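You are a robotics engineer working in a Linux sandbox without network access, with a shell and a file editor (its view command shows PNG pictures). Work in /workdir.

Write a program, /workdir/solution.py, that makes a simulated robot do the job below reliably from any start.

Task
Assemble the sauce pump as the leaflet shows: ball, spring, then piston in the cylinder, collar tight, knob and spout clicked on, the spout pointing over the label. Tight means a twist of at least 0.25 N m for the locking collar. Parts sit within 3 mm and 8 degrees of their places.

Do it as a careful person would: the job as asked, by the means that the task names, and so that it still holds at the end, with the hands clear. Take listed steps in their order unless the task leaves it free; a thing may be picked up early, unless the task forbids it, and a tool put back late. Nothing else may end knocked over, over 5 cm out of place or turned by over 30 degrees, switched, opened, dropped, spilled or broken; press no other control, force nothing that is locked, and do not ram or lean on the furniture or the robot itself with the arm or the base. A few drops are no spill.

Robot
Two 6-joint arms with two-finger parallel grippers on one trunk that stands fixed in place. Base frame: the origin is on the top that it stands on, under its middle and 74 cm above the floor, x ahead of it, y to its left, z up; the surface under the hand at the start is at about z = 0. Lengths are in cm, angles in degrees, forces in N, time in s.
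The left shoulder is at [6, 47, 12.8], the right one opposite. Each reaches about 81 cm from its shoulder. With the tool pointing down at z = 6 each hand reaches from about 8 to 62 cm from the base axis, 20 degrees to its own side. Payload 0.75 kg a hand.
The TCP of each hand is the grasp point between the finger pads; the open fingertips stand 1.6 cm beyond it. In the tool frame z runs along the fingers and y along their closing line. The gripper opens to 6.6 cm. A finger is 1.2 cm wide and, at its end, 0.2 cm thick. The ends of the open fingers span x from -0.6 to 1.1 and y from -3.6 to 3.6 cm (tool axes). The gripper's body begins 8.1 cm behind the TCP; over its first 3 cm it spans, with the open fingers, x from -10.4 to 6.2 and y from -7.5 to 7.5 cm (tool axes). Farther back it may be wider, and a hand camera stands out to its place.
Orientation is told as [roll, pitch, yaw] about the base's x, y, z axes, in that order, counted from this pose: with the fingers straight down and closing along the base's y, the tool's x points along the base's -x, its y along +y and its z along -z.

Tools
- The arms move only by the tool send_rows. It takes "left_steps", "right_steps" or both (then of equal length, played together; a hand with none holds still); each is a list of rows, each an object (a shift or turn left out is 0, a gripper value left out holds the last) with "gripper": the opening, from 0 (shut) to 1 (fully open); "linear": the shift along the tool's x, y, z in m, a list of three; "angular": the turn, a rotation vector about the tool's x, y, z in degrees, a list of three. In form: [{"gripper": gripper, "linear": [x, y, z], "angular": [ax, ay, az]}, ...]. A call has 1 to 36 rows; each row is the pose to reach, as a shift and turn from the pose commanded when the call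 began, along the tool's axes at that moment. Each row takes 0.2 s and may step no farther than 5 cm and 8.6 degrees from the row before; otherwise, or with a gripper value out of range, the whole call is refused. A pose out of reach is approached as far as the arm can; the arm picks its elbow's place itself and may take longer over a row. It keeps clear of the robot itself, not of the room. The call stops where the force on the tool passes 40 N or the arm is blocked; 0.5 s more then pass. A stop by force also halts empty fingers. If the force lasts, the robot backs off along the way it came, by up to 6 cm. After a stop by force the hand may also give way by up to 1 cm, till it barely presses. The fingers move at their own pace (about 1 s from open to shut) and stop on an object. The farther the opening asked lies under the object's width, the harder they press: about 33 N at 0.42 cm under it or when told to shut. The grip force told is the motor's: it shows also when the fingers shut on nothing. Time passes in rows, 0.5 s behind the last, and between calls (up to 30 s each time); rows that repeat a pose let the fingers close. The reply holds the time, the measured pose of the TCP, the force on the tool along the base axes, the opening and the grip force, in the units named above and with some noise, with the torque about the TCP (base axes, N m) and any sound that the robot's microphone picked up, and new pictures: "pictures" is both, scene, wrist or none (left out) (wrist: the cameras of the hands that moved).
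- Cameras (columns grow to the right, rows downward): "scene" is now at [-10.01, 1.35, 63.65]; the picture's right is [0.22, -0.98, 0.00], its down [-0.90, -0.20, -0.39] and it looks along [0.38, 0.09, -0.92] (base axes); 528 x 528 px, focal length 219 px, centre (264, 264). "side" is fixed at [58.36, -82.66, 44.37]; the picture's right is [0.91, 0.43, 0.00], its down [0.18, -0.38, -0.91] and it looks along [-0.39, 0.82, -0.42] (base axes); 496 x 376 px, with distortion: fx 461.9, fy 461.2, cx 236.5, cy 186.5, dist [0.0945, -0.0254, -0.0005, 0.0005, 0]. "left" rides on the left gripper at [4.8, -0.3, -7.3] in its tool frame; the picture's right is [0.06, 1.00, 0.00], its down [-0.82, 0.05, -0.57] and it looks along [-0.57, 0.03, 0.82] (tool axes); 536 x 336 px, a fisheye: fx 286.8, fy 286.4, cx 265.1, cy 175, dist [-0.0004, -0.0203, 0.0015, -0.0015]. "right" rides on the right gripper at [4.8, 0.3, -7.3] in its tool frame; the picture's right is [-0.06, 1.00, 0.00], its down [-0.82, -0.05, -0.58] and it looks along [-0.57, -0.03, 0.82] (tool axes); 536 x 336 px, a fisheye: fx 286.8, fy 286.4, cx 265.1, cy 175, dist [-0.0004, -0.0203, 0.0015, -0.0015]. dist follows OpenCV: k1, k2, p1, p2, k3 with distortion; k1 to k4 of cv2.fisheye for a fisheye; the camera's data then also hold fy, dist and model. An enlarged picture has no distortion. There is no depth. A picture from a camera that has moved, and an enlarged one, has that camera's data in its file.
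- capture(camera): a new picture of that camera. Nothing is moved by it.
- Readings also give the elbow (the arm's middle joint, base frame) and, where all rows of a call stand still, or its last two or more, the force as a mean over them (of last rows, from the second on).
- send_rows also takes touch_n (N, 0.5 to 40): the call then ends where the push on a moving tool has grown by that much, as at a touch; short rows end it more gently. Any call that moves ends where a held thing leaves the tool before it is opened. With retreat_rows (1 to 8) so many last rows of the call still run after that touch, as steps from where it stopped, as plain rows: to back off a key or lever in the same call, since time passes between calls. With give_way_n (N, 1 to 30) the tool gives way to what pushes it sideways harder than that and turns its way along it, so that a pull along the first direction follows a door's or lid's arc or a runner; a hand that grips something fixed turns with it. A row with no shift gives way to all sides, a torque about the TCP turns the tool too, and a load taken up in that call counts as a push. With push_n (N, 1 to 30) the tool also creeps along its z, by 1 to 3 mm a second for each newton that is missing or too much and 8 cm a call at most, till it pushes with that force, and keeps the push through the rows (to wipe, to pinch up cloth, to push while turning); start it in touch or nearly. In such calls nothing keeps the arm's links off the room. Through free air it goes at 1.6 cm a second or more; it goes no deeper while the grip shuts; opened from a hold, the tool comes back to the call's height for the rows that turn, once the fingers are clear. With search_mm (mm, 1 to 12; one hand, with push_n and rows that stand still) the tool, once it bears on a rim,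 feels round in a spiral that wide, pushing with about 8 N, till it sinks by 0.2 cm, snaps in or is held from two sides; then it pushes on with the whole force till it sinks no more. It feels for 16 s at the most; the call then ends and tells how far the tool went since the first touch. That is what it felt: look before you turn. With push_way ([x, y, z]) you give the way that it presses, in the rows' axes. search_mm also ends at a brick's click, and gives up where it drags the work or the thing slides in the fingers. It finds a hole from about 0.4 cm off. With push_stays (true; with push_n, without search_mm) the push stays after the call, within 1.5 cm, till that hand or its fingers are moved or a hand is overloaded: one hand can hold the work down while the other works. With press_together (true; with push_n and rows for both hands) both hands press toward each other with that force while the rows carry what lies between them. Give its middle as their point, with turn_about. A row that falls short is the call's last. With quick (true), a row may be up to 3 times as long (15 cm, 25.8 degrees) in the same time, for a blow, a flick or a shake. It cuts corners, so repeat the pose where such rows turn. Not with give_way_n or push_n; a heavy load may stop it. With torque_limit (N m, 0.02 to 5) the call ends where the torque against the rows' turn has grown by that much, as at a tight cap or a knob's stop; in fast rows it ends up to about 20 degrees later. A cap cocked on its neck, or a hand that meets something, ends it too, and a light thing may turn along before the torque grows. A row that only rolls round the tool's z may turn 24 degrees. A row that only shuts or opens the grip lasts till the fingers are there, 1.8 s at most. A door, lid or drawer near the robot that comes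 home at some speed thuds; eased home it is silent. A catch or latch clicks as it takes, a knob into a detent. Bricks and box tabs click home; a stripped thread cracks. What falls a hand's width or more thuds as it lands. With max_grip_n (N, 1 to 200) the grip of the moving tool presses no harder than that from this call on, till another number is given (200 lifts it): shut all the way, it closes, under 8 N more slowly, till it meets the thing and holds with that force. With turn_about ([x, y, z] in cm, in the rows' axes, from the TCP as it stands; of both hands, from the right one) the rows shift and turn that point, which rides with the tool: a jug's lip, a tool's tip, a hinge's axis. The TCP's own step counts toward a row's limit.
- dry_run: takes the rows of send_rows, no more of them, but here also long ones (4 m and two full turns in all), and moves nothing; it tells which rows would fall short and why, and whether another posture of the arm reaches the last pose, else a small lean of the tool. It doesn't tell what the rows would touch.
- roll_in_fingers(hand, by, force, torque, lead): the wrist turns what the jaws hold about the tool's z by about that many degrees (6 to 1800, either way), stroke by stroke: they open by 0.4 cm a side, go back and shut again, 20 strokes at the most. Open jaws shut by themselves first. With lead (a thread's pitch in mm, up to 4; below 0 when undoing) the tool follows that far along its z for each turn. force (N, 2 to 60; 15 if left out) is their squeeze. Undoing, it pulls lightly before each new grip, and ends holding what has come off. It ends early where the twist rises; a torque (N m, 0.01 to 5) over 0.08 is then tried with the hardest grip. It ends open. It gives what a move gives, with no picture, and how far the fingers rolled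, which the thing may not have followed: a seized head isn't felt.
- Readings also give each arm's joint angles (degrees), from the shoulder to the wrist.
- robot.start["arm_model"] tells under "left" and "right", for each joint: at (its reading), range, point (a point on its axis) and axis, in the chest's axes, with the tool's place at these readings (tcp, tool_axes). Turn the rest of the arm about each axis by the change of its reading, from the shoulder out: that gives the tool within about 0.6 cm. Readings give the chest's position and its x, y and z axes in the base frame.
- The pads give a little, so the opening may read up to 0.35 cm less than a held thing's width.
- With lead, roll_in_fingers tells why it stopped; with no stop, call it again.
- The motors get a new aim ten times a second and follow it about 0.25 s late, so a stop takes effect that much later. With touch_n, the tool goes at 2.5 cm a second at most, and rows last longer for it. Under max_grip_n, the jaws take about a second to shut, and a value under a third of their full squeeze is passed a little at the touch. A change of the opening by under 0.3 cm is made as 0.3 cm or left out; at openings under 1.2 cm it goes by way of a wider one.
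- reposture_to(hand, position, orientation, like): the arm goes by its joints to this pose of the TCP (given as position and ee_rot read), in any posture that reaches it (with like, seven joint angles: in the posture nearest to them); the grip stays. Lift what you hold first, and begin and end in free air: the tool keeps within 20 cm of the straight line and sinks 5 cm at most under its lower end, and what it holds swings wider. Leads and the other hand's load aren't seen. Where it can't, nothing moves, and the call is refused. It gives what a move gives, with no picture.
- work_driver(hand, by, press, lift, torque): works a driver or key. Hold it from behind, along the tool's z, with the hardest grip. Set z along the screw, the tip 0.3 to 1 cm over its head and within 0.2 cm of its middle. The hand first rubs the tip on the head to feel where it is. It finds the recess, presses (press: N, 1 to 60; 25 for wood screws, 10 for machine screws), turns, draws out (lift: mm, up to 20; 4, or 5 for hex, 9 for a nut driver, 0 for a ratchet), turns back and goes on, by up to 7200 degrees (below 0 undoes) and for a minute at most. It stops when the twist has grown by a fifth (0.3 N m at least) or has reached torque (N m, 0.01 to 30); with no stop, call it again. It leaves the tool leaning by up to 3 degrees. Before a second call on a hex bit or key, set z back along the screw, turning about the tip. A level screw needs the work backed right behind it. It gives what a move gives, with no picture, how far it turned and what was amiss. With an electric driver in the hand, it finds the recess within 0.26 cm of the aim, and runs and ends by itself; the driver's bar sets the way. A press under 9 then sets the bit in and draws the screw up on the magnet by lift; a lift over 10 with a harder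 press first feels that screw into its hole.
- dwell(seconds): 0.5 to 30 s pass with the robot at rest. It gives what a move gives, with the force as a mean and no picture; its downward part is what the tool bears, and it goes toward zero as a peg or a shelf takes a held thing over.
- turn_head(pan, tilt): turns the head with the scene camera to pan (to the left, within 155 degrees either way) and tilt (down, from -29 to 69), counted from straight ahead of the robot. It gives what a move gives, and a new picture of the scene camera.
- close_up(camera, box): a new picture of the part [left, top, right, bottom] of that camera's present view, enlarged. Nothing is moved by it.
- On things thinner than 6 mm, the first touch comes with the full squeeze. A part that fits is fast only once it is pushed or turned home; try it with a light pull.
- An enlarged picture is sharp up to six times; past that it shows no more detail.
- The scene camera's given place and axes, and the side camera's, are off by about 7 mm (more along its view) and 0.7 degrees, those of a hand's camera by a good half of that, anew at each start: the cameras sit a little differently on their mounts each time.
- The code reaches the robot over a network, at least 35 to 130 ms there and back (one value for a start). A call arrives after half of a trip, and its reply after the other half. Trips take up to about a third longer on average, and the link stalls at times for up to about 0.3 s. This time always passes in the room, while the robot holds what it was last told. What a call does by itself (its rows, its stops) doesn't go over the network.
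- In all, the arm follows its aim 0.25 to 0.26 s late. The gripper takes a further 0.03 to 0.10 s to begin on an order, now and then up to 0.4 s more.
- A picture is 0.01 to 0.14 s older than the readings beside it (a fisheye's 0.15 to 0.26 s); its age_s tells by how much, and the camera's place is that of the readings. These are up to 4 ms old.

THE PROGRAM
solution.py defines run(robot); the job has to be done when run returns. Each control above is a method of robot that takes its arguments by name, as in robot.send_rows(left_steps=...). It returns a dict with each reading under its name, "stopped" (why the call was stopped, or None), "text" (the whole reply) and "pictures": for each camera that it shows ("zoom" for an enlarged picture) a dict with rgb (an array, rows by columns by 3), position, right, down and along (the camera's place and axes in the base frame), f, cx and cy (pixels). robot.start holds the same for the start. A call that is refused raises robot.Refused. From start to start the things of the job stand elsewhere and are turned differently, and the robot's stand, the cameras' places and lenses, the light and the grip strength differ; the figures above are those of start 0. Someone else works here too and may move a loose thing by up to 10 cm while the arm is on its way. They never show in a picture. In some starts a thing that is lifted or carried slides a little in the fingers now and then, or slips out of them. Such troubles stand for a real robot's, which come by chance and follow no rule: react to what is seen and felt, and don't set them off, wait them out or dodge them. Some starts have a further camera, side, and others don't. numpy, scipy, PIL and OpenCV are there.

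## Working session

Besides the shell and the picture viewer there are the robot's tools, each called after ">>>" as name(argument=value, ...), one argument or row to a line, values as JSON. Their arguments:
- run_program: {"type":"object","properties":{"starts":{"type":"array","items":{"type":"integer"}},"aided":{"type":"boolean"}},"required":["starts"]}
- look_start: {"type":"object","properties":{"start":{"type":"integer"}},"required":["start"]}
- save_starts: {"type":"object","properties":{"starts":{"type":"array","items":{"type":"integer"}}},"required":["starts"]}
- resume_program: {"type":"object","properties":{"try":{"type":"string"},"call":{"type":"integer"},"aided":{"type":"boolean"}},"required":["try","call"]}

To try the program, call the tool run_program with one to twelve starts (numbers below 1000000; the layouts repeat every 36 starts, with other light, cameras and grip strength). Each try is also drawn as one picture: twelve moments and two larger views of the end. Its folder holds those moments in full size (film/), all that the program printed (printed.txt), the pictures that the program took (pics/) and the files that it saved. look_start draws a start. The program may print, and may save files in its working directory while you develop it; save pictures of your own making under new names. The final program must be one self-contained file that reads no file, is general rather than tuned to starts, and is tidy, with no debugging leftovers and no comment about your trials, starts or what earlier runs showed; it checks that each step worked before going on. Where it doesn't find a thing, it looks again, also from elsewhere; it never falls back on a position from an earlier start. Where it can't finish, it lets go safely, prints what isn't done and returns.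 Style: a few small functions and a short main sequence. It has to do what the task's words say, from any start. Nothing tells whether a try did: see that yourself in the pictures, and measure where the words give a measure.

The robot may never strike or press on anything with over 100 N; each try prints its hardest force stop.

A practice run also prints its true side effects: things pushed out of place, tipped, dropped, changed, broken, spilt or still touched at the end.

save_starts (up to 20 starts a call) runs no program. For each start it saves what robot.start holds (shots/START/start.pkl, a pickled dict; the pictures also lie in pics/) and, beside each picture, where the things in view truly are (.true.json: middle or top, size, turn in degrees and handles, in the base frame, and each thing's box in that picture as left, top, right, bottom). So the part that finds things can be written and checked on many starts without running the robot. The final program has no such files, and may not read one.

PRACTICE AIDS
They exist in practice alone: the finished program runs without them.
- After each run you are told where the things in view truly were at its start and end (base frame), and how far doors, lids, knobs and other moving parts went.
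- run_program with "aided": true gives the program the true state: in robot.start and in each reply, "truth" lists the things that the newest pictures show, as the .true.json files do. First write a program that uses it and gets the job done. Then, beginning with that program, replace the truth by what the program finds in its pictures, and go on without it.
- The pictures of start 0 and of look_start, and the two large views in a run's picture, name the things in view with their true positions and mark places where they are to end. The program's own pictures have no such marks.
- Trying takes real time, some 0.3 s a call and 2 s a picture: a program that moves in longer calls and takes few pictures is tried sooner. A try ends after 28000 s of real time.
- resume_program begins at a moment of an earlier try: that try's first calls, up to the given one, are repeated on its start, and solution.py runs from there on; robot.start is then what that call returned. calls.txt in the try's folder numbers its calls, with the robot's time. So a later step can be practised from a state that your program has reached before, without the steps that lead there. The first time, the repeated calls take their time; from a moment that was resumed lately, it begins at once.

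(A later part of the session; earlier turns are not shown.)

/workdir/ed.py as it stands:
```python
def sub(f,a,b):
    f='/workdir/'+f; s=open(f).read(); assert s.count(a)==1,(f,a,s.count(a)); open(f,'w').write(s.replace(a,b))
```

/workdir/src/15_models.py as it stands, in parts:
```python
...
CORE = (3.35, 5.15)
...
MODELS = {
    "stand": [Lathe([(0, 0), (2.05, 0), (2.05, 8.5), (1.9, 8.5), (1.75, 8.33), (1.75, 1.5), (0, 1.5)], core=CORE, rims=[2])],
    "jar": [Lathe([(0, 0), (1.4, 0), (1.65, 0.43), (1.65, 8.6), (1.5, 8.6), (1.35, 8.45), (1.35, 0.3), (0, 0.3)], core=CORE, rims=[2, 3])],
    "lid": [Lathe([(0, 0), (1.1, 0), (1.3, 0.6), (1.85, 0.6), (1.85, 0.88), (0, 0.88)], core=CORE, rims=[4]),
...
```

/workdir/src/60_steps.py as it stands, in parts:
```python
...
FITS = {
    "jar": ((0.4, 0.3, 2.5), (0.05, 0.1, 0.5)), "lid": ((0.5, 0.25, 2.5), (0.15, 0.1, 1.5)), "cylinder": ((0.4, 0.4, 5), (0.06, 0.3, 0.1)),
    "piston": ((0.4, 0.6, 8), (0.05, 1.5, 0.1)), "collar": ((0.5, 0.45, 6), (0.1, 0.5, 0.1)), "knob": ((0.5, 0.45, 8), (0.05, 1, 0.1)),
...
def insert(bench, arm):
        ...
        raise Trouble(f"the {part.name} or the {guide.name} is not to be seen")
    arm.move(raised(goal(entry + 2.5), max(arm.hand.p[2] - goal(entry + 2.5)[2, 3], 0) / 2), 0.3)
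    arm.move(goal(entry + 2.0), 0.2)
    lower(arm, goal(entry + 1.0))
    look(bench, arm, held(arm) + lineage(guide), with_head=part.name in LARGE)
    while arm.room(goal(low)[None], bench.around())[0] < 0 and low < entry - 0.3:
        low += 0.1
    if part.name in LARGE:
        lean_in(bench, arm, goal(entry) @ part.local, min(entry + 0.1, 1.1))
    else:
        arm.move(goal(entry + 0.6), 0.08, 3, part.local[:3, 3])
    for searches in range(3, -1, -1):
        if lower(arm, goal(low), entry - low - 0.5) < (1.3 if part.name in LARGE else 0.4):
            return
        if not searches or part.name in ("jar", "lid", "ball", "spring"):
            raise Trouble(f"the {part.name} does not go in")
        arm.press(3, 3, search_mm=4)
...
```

```bash
cd /workdir; cat src/50_plan.py; cat exp/dbg.py; cat mk.sh rs.sh ed.py sum.py lg.py /tmp/stop.py
```

```text
# ---------------------------------------------------------------- choosing grips and places

ANY_WAY = range(0, 360, 15)


def grips(name, point, width, opening, depth, tilts, azimuths=ANY_WAY, axes=None):
    """Ways to take a part: the pads meet it at `point`, `depth` behind the fingertips, and the hand meets it nowhere else."""
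    G = frame(point, axes) @ postures(azimuths, tilts) @ frame((-0.2, 0, depth - 1.6))
    if name in SMALL:
        filling = np.vstack([hand_balls(width), hand_balls(opening)])
        G = G[(thing(name).gap(carried(G, filling).reshape(-1, 3)).reshape(len(G), -1) - filling[:, 3]).min(1) > -0.05]
    return G, width, opening


def wall_grips(x, y, z):
    return grips("wall", (x, y, z), 0.3, 2.6, 0.8, range(-50, 51, 10), (90, 270) if abs(y) <= CORE[1] else (0, 180))


def lean(most, least=0, step=10):
    return [tilt for tilt in range(-most, most + 1, step) if abs(tilt) >= least]


# The grips with which a part is brought to its seat, and further ones for merely picking it up.
GRIPS = {
    "jar": [wall_grips(*point, 7.9) for point in ((4.85, 0), (-4.85, 0), (0, 6.65), (0, -6.65))],
    "lid": [grips("lid", (*NECK, 2.2), 3.74, 5.8, 0.8, lean(60))],
    "cylinder": [grips("cylinder", (0, 0, 10.25), 3.6, 5.6, 0.55, lean(90))],
    "ball": [grips("ball", (0, 0, 0.8), 1.6, 3.2, 0.35, lean(70))],
    "spring": [grips("spring", (0, 0, 4.0), 2.0, 3.8, 0.6, lean(90))],
    "piston": [grips("piston", (0, 0, 6.8), 0.98, 3.4, 0.9, lean(90))],
    "collar": [grips("collar", (0, 0, 1.6), 5.0, 6.6, 0.9, lean(70))],
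    "knob": [grips("knob", (0, 0, 1.8), 4.0, 6.0, 0.8, lean(70))],
    "spout": [grips("spout", (0, 0, 5.3), 1.06, 2.8, 0.7, lean(20), (90, 270))],
}
SPARE_GRIPS = {
    "cylinder": [grips("wall", (0, 0, 4.5), 2.84, 4.6, 0.7, lean(135, 45, 15))],
    "spring": [grips("spring", (0, 0, 1.2), 2.0, 3.6, 0.5, lean(180, 60, 15))],
    "piston": [grips("piston", (0, 0, 0.9), 2.1, 3.8, 0.6, lean(180, 60, 15))],
    "collar": [grips("collar", (0, 0, 1.0), 5.0, 6.6, 0.8, lean(180, 60, 15))],
    "knob": [grips("knob", (0, 0, 1.7), 4.0, 6.0, 0.6, lean(180, 60, 15))],
    "spout": [grips("spout", (0, 0, 2.0), 1.88, 3.2, 0.5, lean(150, 30)), grips("spout", (0, 0, 3.9), 1.06, 2.2, 0.3, lean(150, 30, 15))]
    + [grips("spout", (0, y, 5.9), 1.06, 2.4, 0.3, lean(150, 30, 15), axes=turn(x=90)) for y in (-2.4, -4)]
    + [grips("spout", (0, -2, 5.9), 1.06, 2.4, 0.12, [t for t in lean(145, 35, 5) if abs(abs(t) - 90) > 30], (0, 180), turn(x=90))],
}
FORCES = {"spring": 10, "ball": 15}

# part: its host, its place in the host's frame, how high above that it starts to enter and is let go, its possible turns
SEATS = {
    "jar": ("stand", (0, 0, 1.4), 7.1, 0.3, (0, 180)),
    "lid": ("jar", (0, 0, 7.97), 0.63, -0.5, (0,)),
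    "cylinder": ("lid", (*NECK, -6.53), 9.6, 0.2, ANY_WAY),
    "ball": ("cylinder", (0, 0, 0.4), 10.9, 10.9, ANY_WAY),
    "spring": ("cylinder", (0, 0, 2.4), 8.4, 5.3, ANY_WAY),
    "piston": ("cylinder", (0, 0, 7.2), 3.6, 0, ANY_WAY),
    "collar": ("cylinder", (0, 0, 8.57), 6.4, 0.8, ANY_WAY),
    "knob": ("piston", (0, 0, 6.8), 1.0, 0, ANY_WAY),
    "spout": ("lid", (*PORT, 0.7), 1.2, 0.1, (0,)),
}
MEETINGS = np.vstack([frame((x, y, 28)) @ postures(range(0, 360, 30), lean(75, 0, 15), lean(60, 0, 30)) for x in (20, 30) for y in (-10, 0, 10)])


def crowding(room, least):
    return np.where(room > least, 4 * np.exp(least - np.maximum(room, least)), np.inf)


def back(distance):
    return frame((0, 0, -distance))


def seats(bench, name):
    """The poses that the part may have in its place."""
    host, place, entry, _, turns = SEATS[name]
    poses = about(2, yaw_of(bench["stand"].T) + np.array(turns, float))
    if name == "ball":
        poses = np.array([frame(0.8 * UP) @ a @ about(1, tilt) @ b @ back(0.8) for tilt in (0, 25, 50) for a in poses[::2] for b in poses[::2]])
    return frame(apply(bench[host].T, place + entry * UP) - entry * UP) @ poses


def awkwardness(arm, T, *others):
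    """The cost of working with the hand at the poses T, and of passing through the others."""
    return np.maximum.reduce([arm.strain(pose) for pose in (T, *others)]) + 4 * (1 + T[..., 2, 2]) + 40 * T[..., 2, 1] ** 2


def placings(bench, arm, part, way, goals, rise, dues=0):
    """For each grip of one kind: the least cost of bringing the part to one of the goals, and the index of that goal."""
    G, width, opening = way
    ends = goals[None] @ G[:, None]
    cost, every = awkwardness(arm, ends, raised(ends, rise + 2.5)) + dues, np.arange(len(G))
    best = np.argsort(cost, 1)[:, :5 if len(G) > 1 else None]
    ends, cost = ends[every[:, None], best], cost[every[:, None], best]
    fine = np.isfinite(cost)
    if fine.any():
        cost[fine] += crowding(arm.room(ends[fine], bench.around(part), (width + opening) / 2), -0.25)
    return cost.min(1), best[every, cost.argmin(1)]


def best_grip(bench, part, prospects):
    """The cost, arm, grip, route and sequel for taking the part where it lies.

    A prospect is an arm, a kind of grips, what each of them costs later on, the route that follows and each grip's sequel.
    """
    best, things = (np.inf, None, None, None, None), bench.around(part)
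    for arm, (G, width, opening), later, route, sequels in prospects:
        some = np.flatnonzero((later < best[0]) & ((part.T @ G)[:, 2, 2] < -0.2))
        T = part.T @ G[some]
        cost = later[some] + awkwardness(arm, T, T @ back(6), raised(T, 5)) + 2 * np.maximum(T[:, 2, 0], 0) + bench.whim(len(T))
        cost += 2 * np.maximum(np.linalg.norm((T[:, :3, 3] - part.middle)[:, :2], axis=1) - 5, 0) * (part.name == "jar")

        def crowd(few):
            room = np.minimum(*[arm.room(T[few] @ back(d), things, opening, floor=-9) for d in (0, 2.5)])
            return crowding(room, 0.1) + crowding(5 * arm.room(T[few], [], opening), -0.3)

        k, cost = cheapest(cost, crowd, best[0])
        if k is not None:
            best = (cost, arm, (G[some[k]], width, opening), route, sequels[some[k]])
    return best


def all_grips(part):
    return GRIPS[part.name] + SPARE_GRIPS.get(part.name, [])


def to_seat(bench, part):
    """The prospects of bringing the part straight to its seat."""
    _, _, entry, low, _ = SEATS[part.name]
    goals = raised(seats(bench, part.name), low)
    return [(arm, way, placings(bench, arm, part, way, goals, entry - low)[0], "seat", way[0]) for arm in bench.arms for way in GRIPS[part.name]]


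def to_other_hand(bench, part, direct):
    """The prospects of passing the part to the hand that brings it to its seat."""
    prospects = []
    for (taker, (G, _, opening), later, *_), way in itertools.product(direct, SPARE_GRIPS.get(part.name, [])):
        some, filling = np.argsort(later)[:24], hand_balls(way[2])
        P = carried(way[0], filling).reshape(-1, 3)
        room = np.array([(Body("hand", fingers(opening) + [PALM], G[k]).gap(P).reshape(len(way[0]), -1) - filling[:, 3]).min(1) for k in some])
        cost = later[some, None] + crowding(room, 0.3) + 10
        prospects.append((bench.partner(taker), way, cost.min(0), "hand", G[some[cost.argmin(0)]]))
    return prospects


def free_places(bench, part, avoid):
    """Poses in which the part could rest at free places on the table, and how unsafely it would."""
    hull, others, sites = part.hull(), bench.around(part) + avoid, []
    grid = np.array([(x, y, 1.0) for x in range(14, 50, 3) for y in range(-39, 40, 3)])
    room = np.min([np.minimum(other.gap(grid), 20) for other in others], 0) - np.linalg.norm(np.ptp(hull[:, :2], axis=0)) / 2.4
    for k in np.argsort(np.abs(grid[:, 1]) + np.abs(grid[:, 0] - 28) - 4 * np.minimum(room, 7)):
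        if room[k] > 2.5 and len(sites) < 8 and all(np.linalg.norm(grid[k] - site) > 8 for site in sites):
            sites.append(grid[k] - UP)
    tilts = list(dict.fromkeys([*LOOKS[part.name][1], 0]))
    rests = np.array([resting(hull, turn(z=yaw) @ turn(y=tilt)) for tilt in tilts for yaw in range(0, 360, 45)])
    return np.array([frame(site) @ rests for site in sites]).reshape(-1, 4, 4), np.tile(np.repeat(12.0 * np.arange(len(tilts)), 8), len(sites))


def to_table(bench, part, onward=(), avoid=()):
    """The prospects of setting the part down, where it suits the prospects `onward`."""
    (poses, dues), here = free_places(bench, part, list(avoid)), part.local
    for k in range(len(poses) if onward else 0):
        part.T = poses[k]
        dues[k] += 15 + min(best_grip(bench, part, onward)[0], 60)
    part.local = here
    found = [(arm, way, *placings(bench, arm, part, way, poses, 2, dues)) for arm in bench.arms for way in all_grips(part) if len(poses)]
    return [(arm, way, cost, "table", poses[goal]) for arm, way, cost, goal in found]


def plan(bench, part):
    """The best way for the part toward its seat: straight, by way of the other hand, or by way of the table."""
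    prospects = to_seat(bench, part)
    if best_grip(bench, part, prospects)[0] > 20:
        prospects += to_other_hand(bench, part, prospects)
    if best_grip(bench, part, prospects)[0] > 35:
        prospects += to_table(bench, part, prospects)
    return best_grip(bench, part, prospects)


def plan_meeting(bench, giver, G):
    """The pose in which a hand best offers its load to the other hand's grip G."""
    taker, ends = bench.partner(giver), MEETINGS @ giver.load.local @ G
    apart = giver.side * ((MEETINGS - ends) @ back(18))[:, 1, 3]
    cost = sum(np.maximum(arm.strain(T), arm.strain(T @ back(6))) + 4 * (1 + T[:, 2, 2]) for arm, T in ((giver, MEETINGS), (taker, ends)))
    k = cheapest(cost + crowding(apart / 3, 2), lambda few: crowding(np.minimum(
        giver.room(MEETINGS[few], bench.around(), loaded=True), taker.room(ends[few], bench.around())), 3))[0]
    if k is None:
        raise Trouble(f"the hands find no place to pass the {giver.load.name}")
    return MEETINGS[k]


def plan_shift(bench):
    """The shift of the stand that brings it within easy reach of the arms, and the parts that lie in its way."""
    stand, others = bench["stand"], bench.around(bench["stand"])
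    fetchers = [min(bench.arms, key=lambda arm: np.linalg.norm(arm.shoulder - bench["ball"].p))] if "ball" in bench.things else bench.arms
    shifts = np.array([(0.0, 0, 0)] + [d * turn(z=a)[:, 0] for d in (3, 4.5, 6, 8, 10, 13, 16, 20, 24) for a in range(0, 360, 10)])
    length, rim = np.linalg.norm(shifts, axis=1), apply(stand.T, MODELS["stand"][0].ring(2.05, 0.5, 40)[0])
    tolls = np.array([8 if other.name in SEATS and other.name != "ball" else np.inf for other in others])

    def reach(point, hands, heights, arms):
        poses = np.array([frame(shift) @ stand.T @ frame((*point, 0)) @ hands for shift in shifts])
        return np.min([awkwardness(arm, *[raised(poses, z) for z in heights]).min(1) for arm in arms], 0)

    def gaps(shift):
        return np.array([[min(other.gap(rim + share * shift).min(), 9) for other in others] for share in np.linspace(0, 1, 9)])

    def blocked(gap):
        return np.any(gap < np.minimum(gap[0] - 0.2, 1.5), 0)

    def crowd(gap):
        return np.where(blocked(gap), tolls, np.maximum(np.minimum(gap[0], 6) - gap[-1], 0) / 2).sum()

    cost = (2 * reach(NECK, postures(range(0, 360, 90), (0,)), (13, 22), bench.arms) + reach(PORT, postures((90, 270), (0,)), (15, 21), bench.arms)
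            + reach(NECK, postures(range(0, 360, 30), lean(40, 0, 20)), (14, 19), fetchers) + 0.25 * length + 3 * (length > 0))
    shift = shifts[cheapest(cost, lambda few: np.array([crowd(gaps(shift)) for shift in shifts[few]]))[0] or 0]
    return shift, list(itertools.compress(others, blocked(gaps(shift))))

import pickle, time, os, sys, traceback
np.set_printoptions(precision=2,suppress=True,linewidth=200)
TN={'sauce pump stand':'stand','sauce jar':'jar','pump lid':'lid','pump cylinder':'cylinder','valve ball':'ball','pump spring':'spring','pump piston':'piston','locking collar':'collar','plunger knob':'knob','pump spout':'spout','leaflet':'leaflet'}
LOG=open('log.txt','w'); _print=print
def log(*a): _print(*a,file=LOG,flush=True)
def print(*a): _print(*a); log(*a)
class Spy:
    def __init__(s,robot): s.r=robot; s.start=robot.start; s.Refused=robot.Refused; s.truth={}; s.n=0; s.pics=0; s.eat(robot.start); s.last=robot.start
    def eat(s,r):
        for t in r.get('truth') or []:
            if t['name'] in TN: s.truth[TN[t['name']]]=t
    def __getattr__(s,k):
        f=getattr(s.r,k)
        def g(**kw):
            r=f(**kw); s.n+=1; s.pics+=len(r.get('pictures') or {})
            if r.get('pictures'): s.eat(r)
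            if 'clock' in r: s.last=r
            odd={a:b for a,b in r.items() if not(a.startswith(('left','right','chest','head')) or a in('text','clock','truth','pictures','arm_model','taken') or 'times;' in a or a.startswith(('stops so','stopped in'))) and b is not None}
            if odd: log('   !',s.n,k,str(odd).replace('; the commanded pose is now the measured one',''))
            return r
        return g
HALF=dict(stand=4.25,jar=4.3,lid=1.55,cylinder=5.4,ball=0.8,spring=2.4,piston=3.9,collar=1.4,knob=1.35)
def centre(b): return apply(b.T,(0,-2.9,3.25) if b.name=='spout' else (0,0,HALF.get(b.name,0)))
LOOKED=[]
_look=look; _fit=fit; LAST={}
def fit(views,bodies,others=(),reach=0.6):
    r=_fit(views,bodies,others,reach)
    LAST['fit']=(views,bodies,[v.trace(b,[*bodies,*others])[1] for v in views[:1] for b in bodies] if views[0].rgb.shape[1]<1200 else []); return r
def look(bench,arm,*groups,**kw):
    h0=arm.hand.T.copy(); t0=time.process_time(); bodies=[b for g in groups for b in g]
    pre=strip(bench,False); pre['hands']={a.name:(a.hand.T.copy(),a.width,a.hand.spread) for a in bench.arms}; LAST.clear(); hs=arm.doubt()
    r=_look(bench,arm,*groups,**kw); k=len(LOOKED); LOOKED.append(1)
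    if not LAST: log(' look',k,'nothing in view'); return r
    v=LAST['fit'][0][0]; pic=dict(v.picture); pic['rgb']=cv2.imencode('.jpg',v.rgb,[1,97])[1]
    pickle.dump(dict(pre=pre,arm=arm.name,pic=pic,local=v.local,doubt=hs,groups=[[b.name for b in g] for g in groups],truth=dict(bench.robot.truth),ok=bool(r),kw=kw),open(f'look{k:03d}.pkl','wb'))
    views,bs,U=LAST['fit']; im=views[0].rgb.copy()
    for j,uv in enumerate(U):
        for u in uv: cv2.circle(im,tuple(np.rint(u*16).astype(int).tolist()),8,[(255,0,255),(255,255,0),(0,255,255),(255,128,0)][j%4],-1,cv2.LINE_AA,4)
    cv2.imwrite(f'look{k:03d}.jpg',im[...,::-1],[1,85])
    if len(views)>1:
        v=views[1]; im=v.rgb.copy(); pic=dict(v.picture); pic['rgb']=cv2.imencode('.jpg',v.rgb,[1,97])[1]; pickle.dump(dict(pic=pic,head=bench.head.T,q=arm.q),open(f'head{k:03d}.pkl','wb'))
        for j,b in enumerate(bs):
            for u in v.trace(b,[*bs,*bench.near(arm,bs),arm.bulk()])[1]: cv2.circle(im,tuple(np.rint(u*16).astype(int).tolist()),8,[(255,0,255),(255,255,0),(0,255,255),(255,128,0)][j%4],-1,cv2.LINE_AA,4)
        cv2.imwrite(f'head{k:03d}.jpg',im[...,::-1],[1,85])
    tr=bench.robot.truth
    log(f' look{k} #{bench.robot.n} {sys._getframe(1).f_code.co_name} {arm.name[0]} {"ok" if r else "FAIL"} hand{offset(h0,arm.hand.T)}',' '.join(f'{b.name}:{b.match:.2f}/{b.seen}'+(f'{centre(b)-tr[b.name]["centre"]}t{angle(b.T[:3,2],UP):.0f}/{tr[b.name]["tilt"]}' if b.name in tr else '') for b in bodies if b.seen))
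    return r
def strip(bench,full=True):
    nm=lambda b: None if b is None else next((a.name for a in bench.arms if a.hand is b),b.name)
    d=dict(things={n:(b.local,b.spread,nm(b.parent),b.step) for n,b in bench.things.items()})
    if full: d.update(arms=[{k:(nm(v) if k=='load' else v) for k,v in a.__dict__.items() if k not in('robot','hand','reply','q','read')} for a in bench.arms],start=START.get('s'),head=bench.head and bench.head.T,scene=bench.scene and bench.scene.picture)
    return d
START={}
def restore(robot,path):
    d=pickle.load(open(path,'rb')); now=robot.start; robot.start=d['start']; START['s']=d['start']; bench=_Bench(robot)
    for n,(T,sp,par,step) in d['things'].items(): bench.things[n]=Body(n,MODELS[n],T,sp,step=step)
    look_up={**bench.things,**{a.name:a.hand for a in bench.arms},None:None}
    for n,(T,sp,par,step) in d['things'].items(): bench[n].parent=look_up[par]
    for a,s in zip(bench.arms,d['arms']): a.__dict__.update(s); a.load=look_up[s['load']]; a.q=None; a.note(now)
    if d['head'] is not None: bench.head=Body('head',[],d['head']); bench.scene=View(d.get('scene') or robot.capture(camera='scene')['pictures']['scene'],bench.head,np.eye(4))
    return bench
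_Bench=Bench
_send=Arm.send; _rows=Arm.rows
def rows(self,rows,**o):
    p0=self.hand.T.copy(); LAST['rows']=rows; r=_rows(self,rows,**o)
    if 'push_n' in o or 'torque_limit' in o or sys._getframe(1).f_code.co_name in('roll','grip'):
        log(f'    #{self.robot.n} {self.name[0]} {sys._getframe(1).f_code.co_name} {dict((k,v) for k,v in o.items() if k!="push_way")} moved{offset(p0,self.hand.T)} z{self.hand.p[2]:.2f} F{r[self.name+"_ft_force"]} Mz{r[self.name+"_ft_torque"][2]} w{self.width}')
    return r
Arm.rows=rows
JOINTS=[]
def torques(arm):
    r=arm.reply; F=np.array(r[arm.name+'_ft_force']); M=np.array(r[arm.name+'_ft_torque']); e,w,t=arm.chain(arm.q); ax=e[:3,1]; w4=w@about(2,arm.q[3])
    return np.array([(np.cross((t[:3,3]-p)/100,F)+M)@a for p,a in ((arm.shoulder,UP),(arm.shoulder,ax),(e[:3,3],ax),(w[:3,3],w[:3,2]),(w[:3,3],w4[:3,1]),(t[:3,3],t[:3,2]))])
def send(self,path,**o):
    T=self.true(path[-1]); q0=self.q; read=self.read; r=_send(self,path,**o)
    JOINTS.append(dict(n=self.robot.n,arm=self.name,q0=q0,path=np.array(path),q=self.q,cmd=np.array([self.joints(read@frame(np.array(x['linear'])*100,turn(*x['angular']))) for x in LAST['rows']]),clock=r['clock'],load=self.load and self.load.name,who=sys._getframe(2).f_code.co_name))
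    log(f'    #{self.robot.n} {self.name[0]} {sys._getframe(3).f_code.co_name}.{sys._getframe(2).f_code.co_name} rows{len(path)} miss{offset(T,self.hand.T)} p{self.hand.p} F{r[self.name+"_ft_force"]} w{self.width}')
    return r
Arm.send=send
_persist=persist; _plan=plan; _survey=survey; _pick=pick; _inspect=inspect; _shift=plan_shift; _run=run
def rel(bench,n):
    tr=bench.robot.truth
    return f'{n}{tr[n]["centre"]}y{tr[n]["yaw"]}t{tr[n]["tilt"]}' if n in tr else ''
DONE=[]
def persist(bench,step,*args):
    tag='_'.join([step.__name__,*args])
    if RESUME and tag in SKIP: return True
    def wrapped(b,*a):
        try: step(b,*a)
        except Trouble: log(traceback.format_exc(limit=-3)); raise
    r=_persist(bench,wrapped,*args); DONE.append(tag); d=strip(bench); d['done']=list(SKIP)+DONE
    pickle.dump(d,open(f'ck_{tag}.pkl','wb')); pickle.dump(JOINTS,open('joints.pkl','wb'))
    log('==',tag,r,'call',bench.robot.n,'pics',bench.robot.pics,'clock',bench.robot.last['clock'],'cpu',round(time.process_time()),*[rel(bench,n) for n in args])
    return r
def pick(bench,part,choice):
    c,arm,g,route,seq=choice
    if arm: log('  pick',part.name,arm.name,route,f'cost {c:.1f} w{g[1]} lean {angle((part.T@g[0])[:3,2],-UP):.0f}',arm.aim(part.T@g[0]).round())
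    return _pick(bench,part,choice)
def survey(bench):
    _survey(bench); tr=bench.robot.truth
    log('  survey #',bench.robot.n,' '.join(f'{n}:{b.score:.2f}'+(f'{(centre(b)-tr[n]["centre"]).round(1)}' if n in tr and n!='leaflet' else '') for n,b in bench.things.items() if not b.parent))
def inspect(bench,arm,part,height):
    try: r=_inspect(bench,arm,part,height)
    finally: log('  inspect',part.name,part.local[:3,3]-SEATS[part.name][1],round(yaw_of(part.local),1),rel(bench,part.name))
    return r
_into=look_into
def look_into(bench,arm,part):
    r=_into(bench,arm,part); v=LAST['fit'][0][0]; c=bench['cylinder']
    log('  look_into',part.name,r,apply(inv(c.T),v.eye),[round(float(np.median(v.colours(v.project(apply(c.T,MODELS["cylinder"][0].ring(a,z,36)[0]))).mean(1)))) for a,z in((0.3,1.9),(1,2.4),(1.11,8.5))]); return r
def plan_shift(bench):
    r=_shift(bench); log('  shift',r[0],[b.name for b in r[1]],bench['stand'].p); return r
RESUME=None; SKIP=[]
def run(robot):
    global Bench
    robot=Spy(robot); START['s']=robot.start
    if RESUME:
        SKIP.extend(pickle.load(open(RESUME,'rb'))['done']); Bench=type('B',(),{'__new__':lambda c,r: restore(r,RESUME),'rest':_Bench.rest})
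    try: _run(robot)
    except Exception: print(traceback.format_exc(limit=-4))
    robot.capture(camera='scene'); tr=robot.truth
    if 'stand' in tr:
        S=frame([*tr['stand']['centre'][:2],0],turn(z=tr['stand']['yaw'])); out=[]
        for n,c in dict(jar=(0,0,5.7),lid=(0,0,10.9),cylinder=(0,1.8,8.2),ball=(0,1.8,4),spring=(0,1.8,7.6),piston=(0,1.8,13.9),collar=(0,1.8,12.8),knob=(0,1.8,18.1),spout=(0,-6.5,13.5)).items():
            if n in tr:
                d=apply(inv(S),tr[n]['centre'])-c; y=wrap(tr[n]['yaw']-tr['stand']['yaw'],180 if n=='jar' else 360)*(n in('jar','lid','spout')); t=tr[n]['tilt']*(n!='ball')
                if np.linalg.norm(d)>0.25 or abs(y)>3 or t>2: out.append(f'{n}{d.round(1)}y{y:.0f}t{t}')
        log('FINAL',*out)
#!/bin/bash
cd /workdir; cat src/[0-9]*.py exp/dbg.py "$@" > solution.py; python3 -m py_compile solution.py
#!/bin/bash
# build for a resume: rs.sh RUN TAG
cd /workdir; echo "RESUME='/workdir/runs/$1/ck_$2.pkl'" > /tmp/resume.py; shift; shift; ./mk.sh /tmp/resume.py "$@"
def sub(f,a,b):
    f='/workdir/'+f; s=open(f).read(); assert s.count(a)==1,(f,a,s.count(a)); open(f,'w').write(s.replace(a,b))
import sys,glob,re
for d in sorted(x for a in sys.argv[1:] for x in glob.glob(f'runs/{a}_start*')):
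    L=open(d+'/log.txt').read().splitlines(); out=[]; step=[]
    for l in L:
        if l.startswith('Trouble: '): step.append(l[9:70])
        elif l.startswith('The ') and 'assembled' not in l: step.append(l[:18]+'..unseen')
        elif l.startswith('   !') and 'snap' not in l and 'torque grew' not in l and 'felt' not in l and 'search' not in l: step.append(l[4:90])
        elif 'search_mm' in l: step.append('search')
        elif l.startswith('  pick') and ' table ' in l: step.append('table')
        elif l.startswith('  shift') and '[0. 0. 0.]' not in l: step.append('drag')
        elif l.startswith('=='):
            if step: out.append(l.split()[1].replace('put_in_','')+': '+'; '.join(f'{s} x{step.count(s)}' if step.count(s)>1 else s for s in dict.fromkeys(step)))
            step=[]; last=l
        elif l.startswith(('FINAL','Not done')) or re.match(r'\w*Error',l): out.append(l[:110] if l[0]=='N' else l)
    tw=[l.split('Mz')[1].split()[0] for l in L if ' roll {} ' in l and abs(float(l.split('moved[')[1].split(']')[0].split()[-1]))<4]
    print(d[5:],last.split('call')[1][:32],'tw',len(tw),tw[-2:]); [print('     ',o) for o in out if o!='FINAL']
import sys,re
# lg.py run from-pattern n [filter]: condensed log
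run,pat,n=sys.argv[1],sys.argv[2],int(sys.argv[3]); L=open(f'runs/{run}/log.txt').read().splitlines()
skip=int(sys.argv[5]) if len(sys.argv)>5 else 0
i=[k for k,l in enumerate(L) if re.search(pat,l)][skip]; drop=sys.argv[4] if len(sys.argv)>4 and sys.argv[4] else r'\.travel |close_on\.move|park\.'
out=[]
for l in L[i:]:
    if re.search(drop,l) or l.startswith(('Traceback','  File','    ~','<run_path')) or (l.startswith('    ') and not l.startswith('    #')) or not l.strip(): continue
    l=re.sub(r'\[ +','[',re.sub(r' +',' ',l)).replace(' ]',']').replace("{'max_grip_n': ",'{').replace(' rows1 ',' ')
    l=re.sub(r'(miss|moved|hand)\[(\S+ \S+ \S+) [^\]]*\]',r'\1[\2]',l); l=re.sub(r'(?<![\d])0\.(\d)',r'.\1',l)
    out.append(l[:210])
    if len(out)>=n: break
print('\n'.join(out))
for n in ('cylinder','ball','spring','piston','collar','knob','spout'): SKIP.append('put_in_'+n)
SKIP.append('tighten')
_p2=persist
def persist(bench,step,*args):
    if '_'.join([step.__name__,*args]) in SKIP: return True
    return _p2(bench,step,*args)
```

```bash
cd /workdir; cat tf.py; cat rims.py; cat relook.py; cat feas.py; ls runs | tail -30 | tr '\n' ' '; du -sh runs; df -h . | tail -1
```

```text
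from fake import *
def one(path):
    s=int(path.split('start')[1].split('/')[0]); d=pickle.load(open(path,'rb')); b=parked(s,d); T=truths(s); t0=time.process_time(); survey(b); o=f'{s}: {time.process_time()-t0:.0f}s '
    for n in LOOKS:
        if n not in b.things: o+=f'{n} NONE | '; continue
        x=b[n]; t=T.get(n if n!='rack' else 'ball'); c=x.p if n=='rack' else x.middle; e=np.linalg.norm((c-t['centre'])[:2])
        ye=wrap(yaw_of(x.T)-t['yaw'],180 if n in('stand','jar') else 360) if n in LARGE else angle(x.T[:3,2],UP)-t['tilt']
        o+=f'{n[:3]} {x.score:.2f}'+(f' E{e:.1f}' if e>2.8 else '')+(f' A{ye:.0f}' if abs(ye)>3 else '')+' | '
    pickle.dump((b.head.T,[(x.name,x.T) for x in b.things.values()]),open(path[:-5]+'found.pkl','wb'))
    v=overview(b).view; B=list(b.things.values()); t0=time.process_time(); survey(b); print(o,f'again {time.process_time()-t0:.0f}s',flush=True)
    return fitted(v,[x for x in B if x.name=='spout'] or B,B,200)
if __name__=='__main__':
    from multiprocessing import Pool
    tile(Pool(2).map(one,sys.argv[1:],1),6)
import sys,re
from relook import *
import dev
S=pickle.load(open('/tmp/shifts.pkl','rb'))
HALF=dict(stand=4.25,jar=4.3,lid=1.55)
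class R: pass
def cases():
    for run in sorted(glob.glob('runs/03[45]_start*')):
        s=int(run.split('start')[1]); n={}
        for l in open(run+'/log.txt'):
            m=re.match(r' look(\d+) #\d+ (insert|inspect) (\w) ',l)
            if not m: continue
            f=f'{run}/look{int(m[1]):03d}.pkl'; d=pickle.load(open(f,'rb')); names=sum(d['groups'],[])
            if not set(names)<=set(HALF): continue
            if m[2]=='insert' and '034' in run: continue
            key=(m[2],len(names)); n[key]=n.get(key,0)+1
            if n[key]<=2: yield f,s,m[2],names
def replay(f,s):
    view,groups,bodies,others,d=loadlook(f); views=[view]; h=f.replace('look','head')
    if os.path.exists(h):
        H=pickle.load(open(h,'rb')); pic=dict(H['pic']); pic['rgb']=cv2.imdecode(pic['rgb'],1)
        views.append(View(pic,Body('head',[],H['head'],spread([0.2,0.2,0.6],0.1,H['head'][:3,:3])),np.eye(4)))
        r=R(); r.start=pickle.load(open(f'shots/{s}/start.pkl','rb')); a=Arm(r,d['arm']); a.q=H['q']; a.hand=view.mount; a.width=d['pre']['hands'][d['arm']][1]; others.append(a.bulk())
    for v,g in itertools.product(views,groups): slide(v,g,bodies+others)
    fit(views,bodies,others)
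    return views,bodies,others,d
def err(bodies,d):
    B={b.name:b for b in bodies}; top='lid' if 'lid' in B else 'jar'; host='jar' if top=='lid' else 'stand'
    e=lambda n: apply(B[n].T,HALF[n]*UP)-d['truth'][n]['centre']
    return e(top)-e(host),top,B[top].match,B[host].match
if __name__=='__main__':
    C=list(cases()); out={}
    P0=MODELS['stand'][0].profile.tolist(); P1=MODELS['jar'][0].profile.tolist()
    for v in sys.argv[1:]:
        a,b=eval(v); MODELS['stand'][0]=Lathe(P0,core=CORE,rims=a); MODELS['jar'][0]=Lathe(P1,core=CORE,rims=b); E={}
        for f,s,kind,names in C:
            views,bodies,others,d=replay(f,s); e,top,m1,m2=err(bodies,d); E.setdefault((kind,top),[]).append([np.hypot(*e[:2]),e[2],m1,m2])
        print(v)
        for k,e in sorted(E.items()): e=np.array(e); print('  ',k,len(e),'xy rms %.2f max %.2f  z mean %.2f rms %.2f max %.2f  match %.2f/%.2f host %.2f/%.2f'%(np.sqrt((e[:,0]**2).mean()),e[:,0].max(),e[:,1].mean(),np.sqrt((e[:,1]**2).mean()),np.abs(e[:,1]).max(),e[:,2].mean(),e[:,2].min(),e[:,3].mean(),e[:,3].min()))
from dev import *
import dev
def loadlook(path,G=None):
    G=G or vars(dev)
    d=pickle.load(open(path,'rb')); pre=d['pre']; pic=dict(d['pic']); pic['rgb']=cv2.imdecode(pic['rgb'],1)
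    B=G['Body']; hands={n:B('hand',G['fingers'](w),T.copy(),step=0.15) for n,(T,w,_) in pre['hands'].items()}
    things={n:B(n,G['MODELS'][n],T.copy(),sp,step=st) for n,(T,sp,par,st) in pre['things'].items()}
    lu={**things,**hands,None:None}
    for n,(T,sp,par,st) in pre['things'].items(): things[n].parent=lu[par]
    hand=hands[d['arm']]; hand.spread=d['doubt']
    view=G['View'](pic,hand,d['local']); groups=[[things[n] for n in g] for g in d['groups']]
    bodies=[b for g in groups for b in g]; P=np.vstack([b.corners() for b in bodies])
    others=[hand]+[t for t in things.values() if t.gap(P).min()<10]
    return view,groups,bodies,others,d
def redo(path,G=None,jit=None):
    G=G or vars(dev)
    view,groups,bodies,others,d=loadlook(path,G)
    if jit is not None: view.mount.T=nudged(view.mount.T,np.linalg.cholesky(view.mount.spread)@jit)
    for g in groups: G['slide'](view,g,others)
    G['fit']([view],bodies,others)
    return view,bodies,others,d
def reheld(view,bodies,G=None):
    G=G or vars(dev)
    class A: pass
    for b in bodies:
        if b.parent is view.mount: a=A(); a.load=b; a.hand=view.mount; G['held'](a)
from fake import *
def one(s):
    b=true_bench(s); t0=time.process_time(); sh,bl=plan_shift(b); p0=b['stand'].p.copy(); o=''
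    if len(bl):
        lane=Body('lane',[Block(np.vstack([b['stand'].corners(),b['stand'].corners()+sh]))],np.eye(4))
        for p in bl:
            c,arm,g,route,seq=best_grip(b,p,to_table(b,p,avoid=[lane])); o+=f'[{p.name} {c:.0f}]'
            if arm: p.T=seq
    b['stand'].T=frame(sh)@b['stand'].T
    o=f'{s:2d} st{p0[:2].round()} shift{sh[:2].round()} {o} | '
    for n in SEATS:
        p=b[n]; x=''
        for k in range(3):
            c,arm,g,route,seq=plan(b,p)
            if arm is None: x+='STUCK'; break
            x+=f'{arm.name[0]}{c:.0f}w{g[1]:.0f}t{angle((p.T@g[0])[:3,2],-UP):.0f}{route[0]}>'
            if route=='hand':
                arm.load=p; old=p.local; p.local=inv(g[0])
                try: T=plan_meeting(b,arm,seq); x+=f'({arm.strain(T):.0f},{b.partner(arm).strain(T@p.local@seq):.0f})'
                except Trouble: x+='NOMEET'
                arm.load=None; p.local=old
            if route!='table': break
            p.T=seq
        if k or c>10: o+=f'{n[:3]} {x} '
        p.parent=b[SEATS[n][0]]; p.T=seats(b,n)[0]
    return o+f'{time.process_time()-t0:.0f}s'
if __name__=='__main__':
    from multiprocessing import Pool
    print({n:[len(g[0]) for g in GRIPS[n]+SPARE_GRIPS.get(n,[])] for n in GRIPS})
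    for o in Pool(2).imap(one,[int(a) for a in sys.argv[1:]] or range(36)): print(o,flush=True)
029_start3 029_start4 029_start5 029_start6 029_start7 029_start8 029_start9 030_start6 031_start6 032_start6 033_start6 034_start0 034_start1 034_start10 034_start11 034_start12 034_start2 034_start3 034_start4 034_start5 034_start7 034_start8 034_start9 035_start0 035_start10 035_start11 035_start12 035_start2 035_start7 035_start9 2.0G	runs
/dev/vda        252G  3.6G   78G   5% /
```

```bash
cd /workdir; cat fake.py; ls runs | sed 's/_start.*//' | sort | uniq -c | tr '\n' ' '; ls runs/*/ | grep pkl | grep -v -E 'look|head|ck_|joints' | sort | uniq -c | sort -rn | head
```

```text
# offline stand-in for the robot: serves a saved mosaic, for testing survey() and the planners
from dev import *
import dev, tr, time
HALF=dict(stand=4.25,jar=4.3,lid=1.55,cylinder=5.4,ball=0.8,spring=2.4,piston=3.9,collar=1.4,knob=1.35,leaflet=13.2)
class Fake:
    Refused=RuntimeError
    def __init__(s,start,d=None): s.start=pickle.load(open(f'/workdir/shots/{start%36}/start.pkl','rb')); s.d=d; s.k=0
    def dec(s,p): return dict(p,rgb=cv2.imdecode(p['rgb'],1))
    def turn_head(s,**k): return dict(pictures=dict(scene=s.dec(s.d['scene'])))
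    def close_up(s,**k): s.k+=1; return dict(pictures=dict(zoom=s.dec(s.d['tiles'][(s.k-1)%8])))
def parked(start,d=None):
    b=Bench(Fake(start,d))
    for a in b.arms: a.place(a.chain(np.array([25.0*a.side,-10,95,0,95,0]))[2])
    return b
def truths(s): return {NAMES[k]:t for k,t in tr.truth(s%36).items() if k in NAMES}
def true_bench(s):
    b=parked(s); odd=pickle.load(open('/workdir/odd.pkl','rb')) if os.path.exists('/workdir/odd.pkl') else {}
    for n,t in truths(s).items():
        c=np.array(t['centre'],float)
        if n=='spout': R=turn(z=t['yaw']+180)@turn(y=-t['tilt']); T=frame(c-R@[0,-2.9,3.25],R); T=odd.get(s%36,raised(T,-apply(T,thing(n).hull())[:,2].min()))
        else: T=frame(c*[1,1,0]+(2*UP if n=='ball' else 0),turn(z=t['yaw']))
        b.things[n]=thing(n,T)
        if n=='ball': b.things['rack']=thing('rack',frame(c*[1,1,0]+[0,0.5,0],turn(z=-90)))
    return b
      1 002       1 004       1 005       1 006       1 007       2 008       1 009       1 010       2 011       1 012       1 013       2 014       1 015       1 016       1 017       1 018       3 019       1 020       1 021       1 022       1 023       1 024       1 025       1 026       1 027       1 028      12 029       1 030       1 031       1 032       1 033      12 034       7 035      13 d.pkl
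     12 found.pkl
      3 lag.pkl
      2 kin.pkl
      1 geo.pkl
```

```bash
cd /workdir; cat dev.py | head -20; export OMP_NUM_THREADS=1; time python3 tf.py runs/029_start*/d.pkl 2>&1 | cut -c1-200
```

```text
import glob,pickle,json,sys,os
def load(extra=''):
    src=''.join(open(f).read() for f in sorted(glob.glob('/workdir/src/[0-9]*.py')))
    open('/tmp/built.py','w').write(src)
    g={}; exec(compile(src,'/tmp/built.py','exec'),g); return g
globals().update({k:v for k,v in load().items() if not k.startswith('__')})
from PIL import Image
NAMES={'sauce pump stand':'stand','sauce jar':'jar','pump lid':'lid','pump cylinder':'cylinder','valve ball':'ball','pump spring':'spring','pump piston':'piston','locking collar':'collar','plunger knob':'knob','pump spout':'spout','leaflet':'leaflet'}
def camT(pic):
    R=np.column_stack([pic['right'],pic['down'],pic['along']]); u,s,vt=np.linalg.svd(R)
    return frame(pic['position'],u@vt)
def fitted(view,bodies,others=(),size=320,step=None,margin=0.08):
    U=[view.trace(b,[*bodies,*others],step)[1] for b in bodies]; A=np.vstack(U)
    if not len(A): return cv2.resize(view.rgb,(size,size))
    c=(A.min(0)+A.max(0))/2; k=size/(np.ptp(A,axis=0).max()*(1+2*margin)+6)
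    M=np.array([[k,0,size/2-k*c[0]],[0,k,size/2-k*c[1]]]); im=cv2.warpAffine(view.rgb,M,(size,size),flags=cv2.INTER_CUBIC)
    for j,uv in enumerate(U):
        for u in uv*k+M[:,2]: cv2.circle(im,tuple(np.rint(u*16).astype(int).tolist()),6,[(255,0,255),(255,255,0),(0,255,255),(255,128,0)][j%4],-1,cv2.LINE_AA,4)
    return im
def overlay(view,bodies,others=(),scale=1,crop=False,step=None):
1: 11s lea 0.83 | rac 0.77 | jar 0.71 | lid 0.79 | sta 0.61 | kno 0.76 | col 0.72 | cyl 0.64 | pis 0.60 | spr 0.70 | bal 0.45 | spo 0.50 |  again 1s
10: 10s lea 0.65 | rac 0.55 | jar 0.59 | lid 0.77 | sta 0.43 | kno 0.74 | col 0.72 | cyl 0.73 | pis 0.59 | spr 0.61 | bal 0.54 | spo 0.49 |  again 1s
0: 28s lea 0.70 | rac 0.83 | jar 0.69 | lid 0.59 | sta 0.68 | kno 0.73 | col 0.74 | cyl 0.69 | pis 0.61 | spr 0.69 | bal 0.60 | spo 0.43 |  again 1s
11: 11s lea 0.63 | rac 0.71 | jar 0.68 | lid 0.41 | sta 0.75 | kno 0.76 | col 0.77 | cyl 0.44 | pis 0.54 | spr 0.77 | bal 0.55 | spo 0.64 |  again 1s
2: 10s lea 0.89 | rac 0.73 | jar 0.69 | lid 0.82 | sta 0.89 | kno 0.76 | col 0.66 | cyl 0.65 | pis 0.64 | spr 0.74 | bal 0.53 | spo 0.50 |  again 1s
4: 10s lea 0.85 | rac 0.88 | jar 0.71 | lid 0.80 | sta 0.87 | kno 0.76 | col 0.72 | cyl 0.76 | pis 0.65 | spr 0.58 | bal 0.51 | spo 0.48 |  again 1s
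3: 25s lea 0.83 | rac 0.82 | jar 0.66 | lid 0.69 | sta 0.72 | kno 0.76 | col 0.69 | cyl 0.70 | pis 0.57 | spr 0.54 | bal 0.46 | spo 0.43 |  again 1s
6: 10s lea 0.83 | rac 0.78 | jar 0.68 | lid 0.72 | sta 0.89 | kno 0.74 | col 0.66 | cyl 0.43 | pis 0.60 | spr 0.68 | bal 0.46 | spo 0.59 |  again 1s
5: 24s lea 0.68 | rac 0.71 | jar 0.58 | lid 0.73 | sta 0.94 | kno 0.79 | col 0.73 | cyl 0.38 | pis 0.66 | spr 0.67 | bal 0.30 | spo 0.41 |  again 1s
7: 11s lea 0.84 | rac 0.84 | jar 0.81 | lid 0.74 | sta 0.79 | kno 0.73 | col 0.71 | cyl 0.66 | pis 0.62 | spr 0.67 | bal 0.48 | spo 0.49 |  again 1s
9: 11s lea 0.75 | rac 0.71 | jar 0.69 | lid 0.75 | sta 0.67 | kno 0.74 | col 0.65 | cyl 0.66 | pis 0.64 | spr 0.63 | bal 0.51 | spo 0.55 |  again 1s
8: 28s lea 0.61 | rac 0.69 | jar 0.68 | lid 0.77 | sta 0.90 | kno 0.69 | col 0.71 | cyl 0.75 | pis 0.65 | spr 0.71 | bal 0.45 | spo 0.39 E3.9 A40 |  again 1s
real	1m47.132s
user	3m22.873s
sys	0m1.163s
```

```bash
cd /workdir; export OMP_NUM_THREADS=1; python3 - <<'E'
from ed import sub
sub('src/15_models.py','core=CORE, rims=[2])]','core=CORE, rims=[2, 4])]')
sub('src/15_models.py','core=CORE, rims=[2, 3])]','core=CORE, rims=[2, 3, 5])]')
E
time python3 tf.py runs/029_start*/d.pkl 2>&1 | cut -c1-90
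```

```text
1: 13s lea 0.83 | rac 0.77 | jar 0.54 | lid 0.79 | sta 0.47 | kno 0.75 | col 0.72 | cyl 0.
10: 11s lea 0.65 | rac 0.55 | jar 0.48 | lid 0.77 | sta 0.48 | kno 0.74 | col 0.72 | cyl 0
0: 30s lea 0.70 | rac 0.83 | jar 0.50 | lid 0.59 | sta 0.53 | kno 0.72 | col 0.74 | cyl 0.
11: 11s lea 0.63 | rac 0.71 | jar 0.57 | lid 0.41 | sta 0.49 | kno 0.76 | col 0.77 | cyl 0
2: 12s lea 0.89 | rac 0.73 | jar 0.68 | lid 0.82 | sta 0.58 | kno 0.76 | col 0.67 | cyl 0.
4: 12s lea 0.85 | rac 0.88 | jar 0.58 | lid 0.80 | sta 0.46 | kno 0.76 | col 0.72 | cyl 0.
3: 27s lea 0.83 | rac 0.82 | jar 0.55 | lid 0.69 | sta 0.47 | kno 0.76 | col 0.69 | cyl 0.
6: 11s lea 0.83 | rac 0.78 | jar 0.58 | lid 0.72 | sta 0.55 | kno 0.74 | col 0.65 | cyl 0.
5: 27s lea 0.68 | rac 0.71 | jar 0.57 | lid 0.73 | sta 0.53 | kno 0.79 | col 0.73 | cyl 0.
7: 12s lea 0.84 | rac 0.84 | jar 0.76 | lid 0.74 | sta 0.56 | kno 0.73 | col 0.71 | cyl 0.
9: 12s lea 0.75 | rac 0.71 | jar 0.46 | lid 0.75 | sta 0.44 | kno 0.74 | col 0.65 | cyl 0.
8: 27s lea 0.61 | rac 0.69 | jar 0.60 | lid 0.77 | sta 0.57 | kno 0.68 | col 0.71 | cyl 0.
real	1m54.713s
user	3m39.828s
sys	0m1.335s
```

```bash
cd /workdir; python3 - <<'E'
from ed import sub
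sub('src/60_steps.py','"jar": ((0.4, 0.3, 2.5), (0.05, 0.1, 0.5)), "lid": ((0.5, 0.25, 2.5), (0.15, 0.1, 1.5))','"jar": ((0.6, 0.8, 2.5), (0.05, 0.1, 0.5)), "lid": ((0.55, 0.55, 2.2), (0.15, 0.1, 1.5))')
sub('src/60_steps.py','min(entry + 0.1, 1.1))','min(entry - 0.1, 1.1))')
E
./mk.sh /tmp/stop.py
```

```text
(no output)
```

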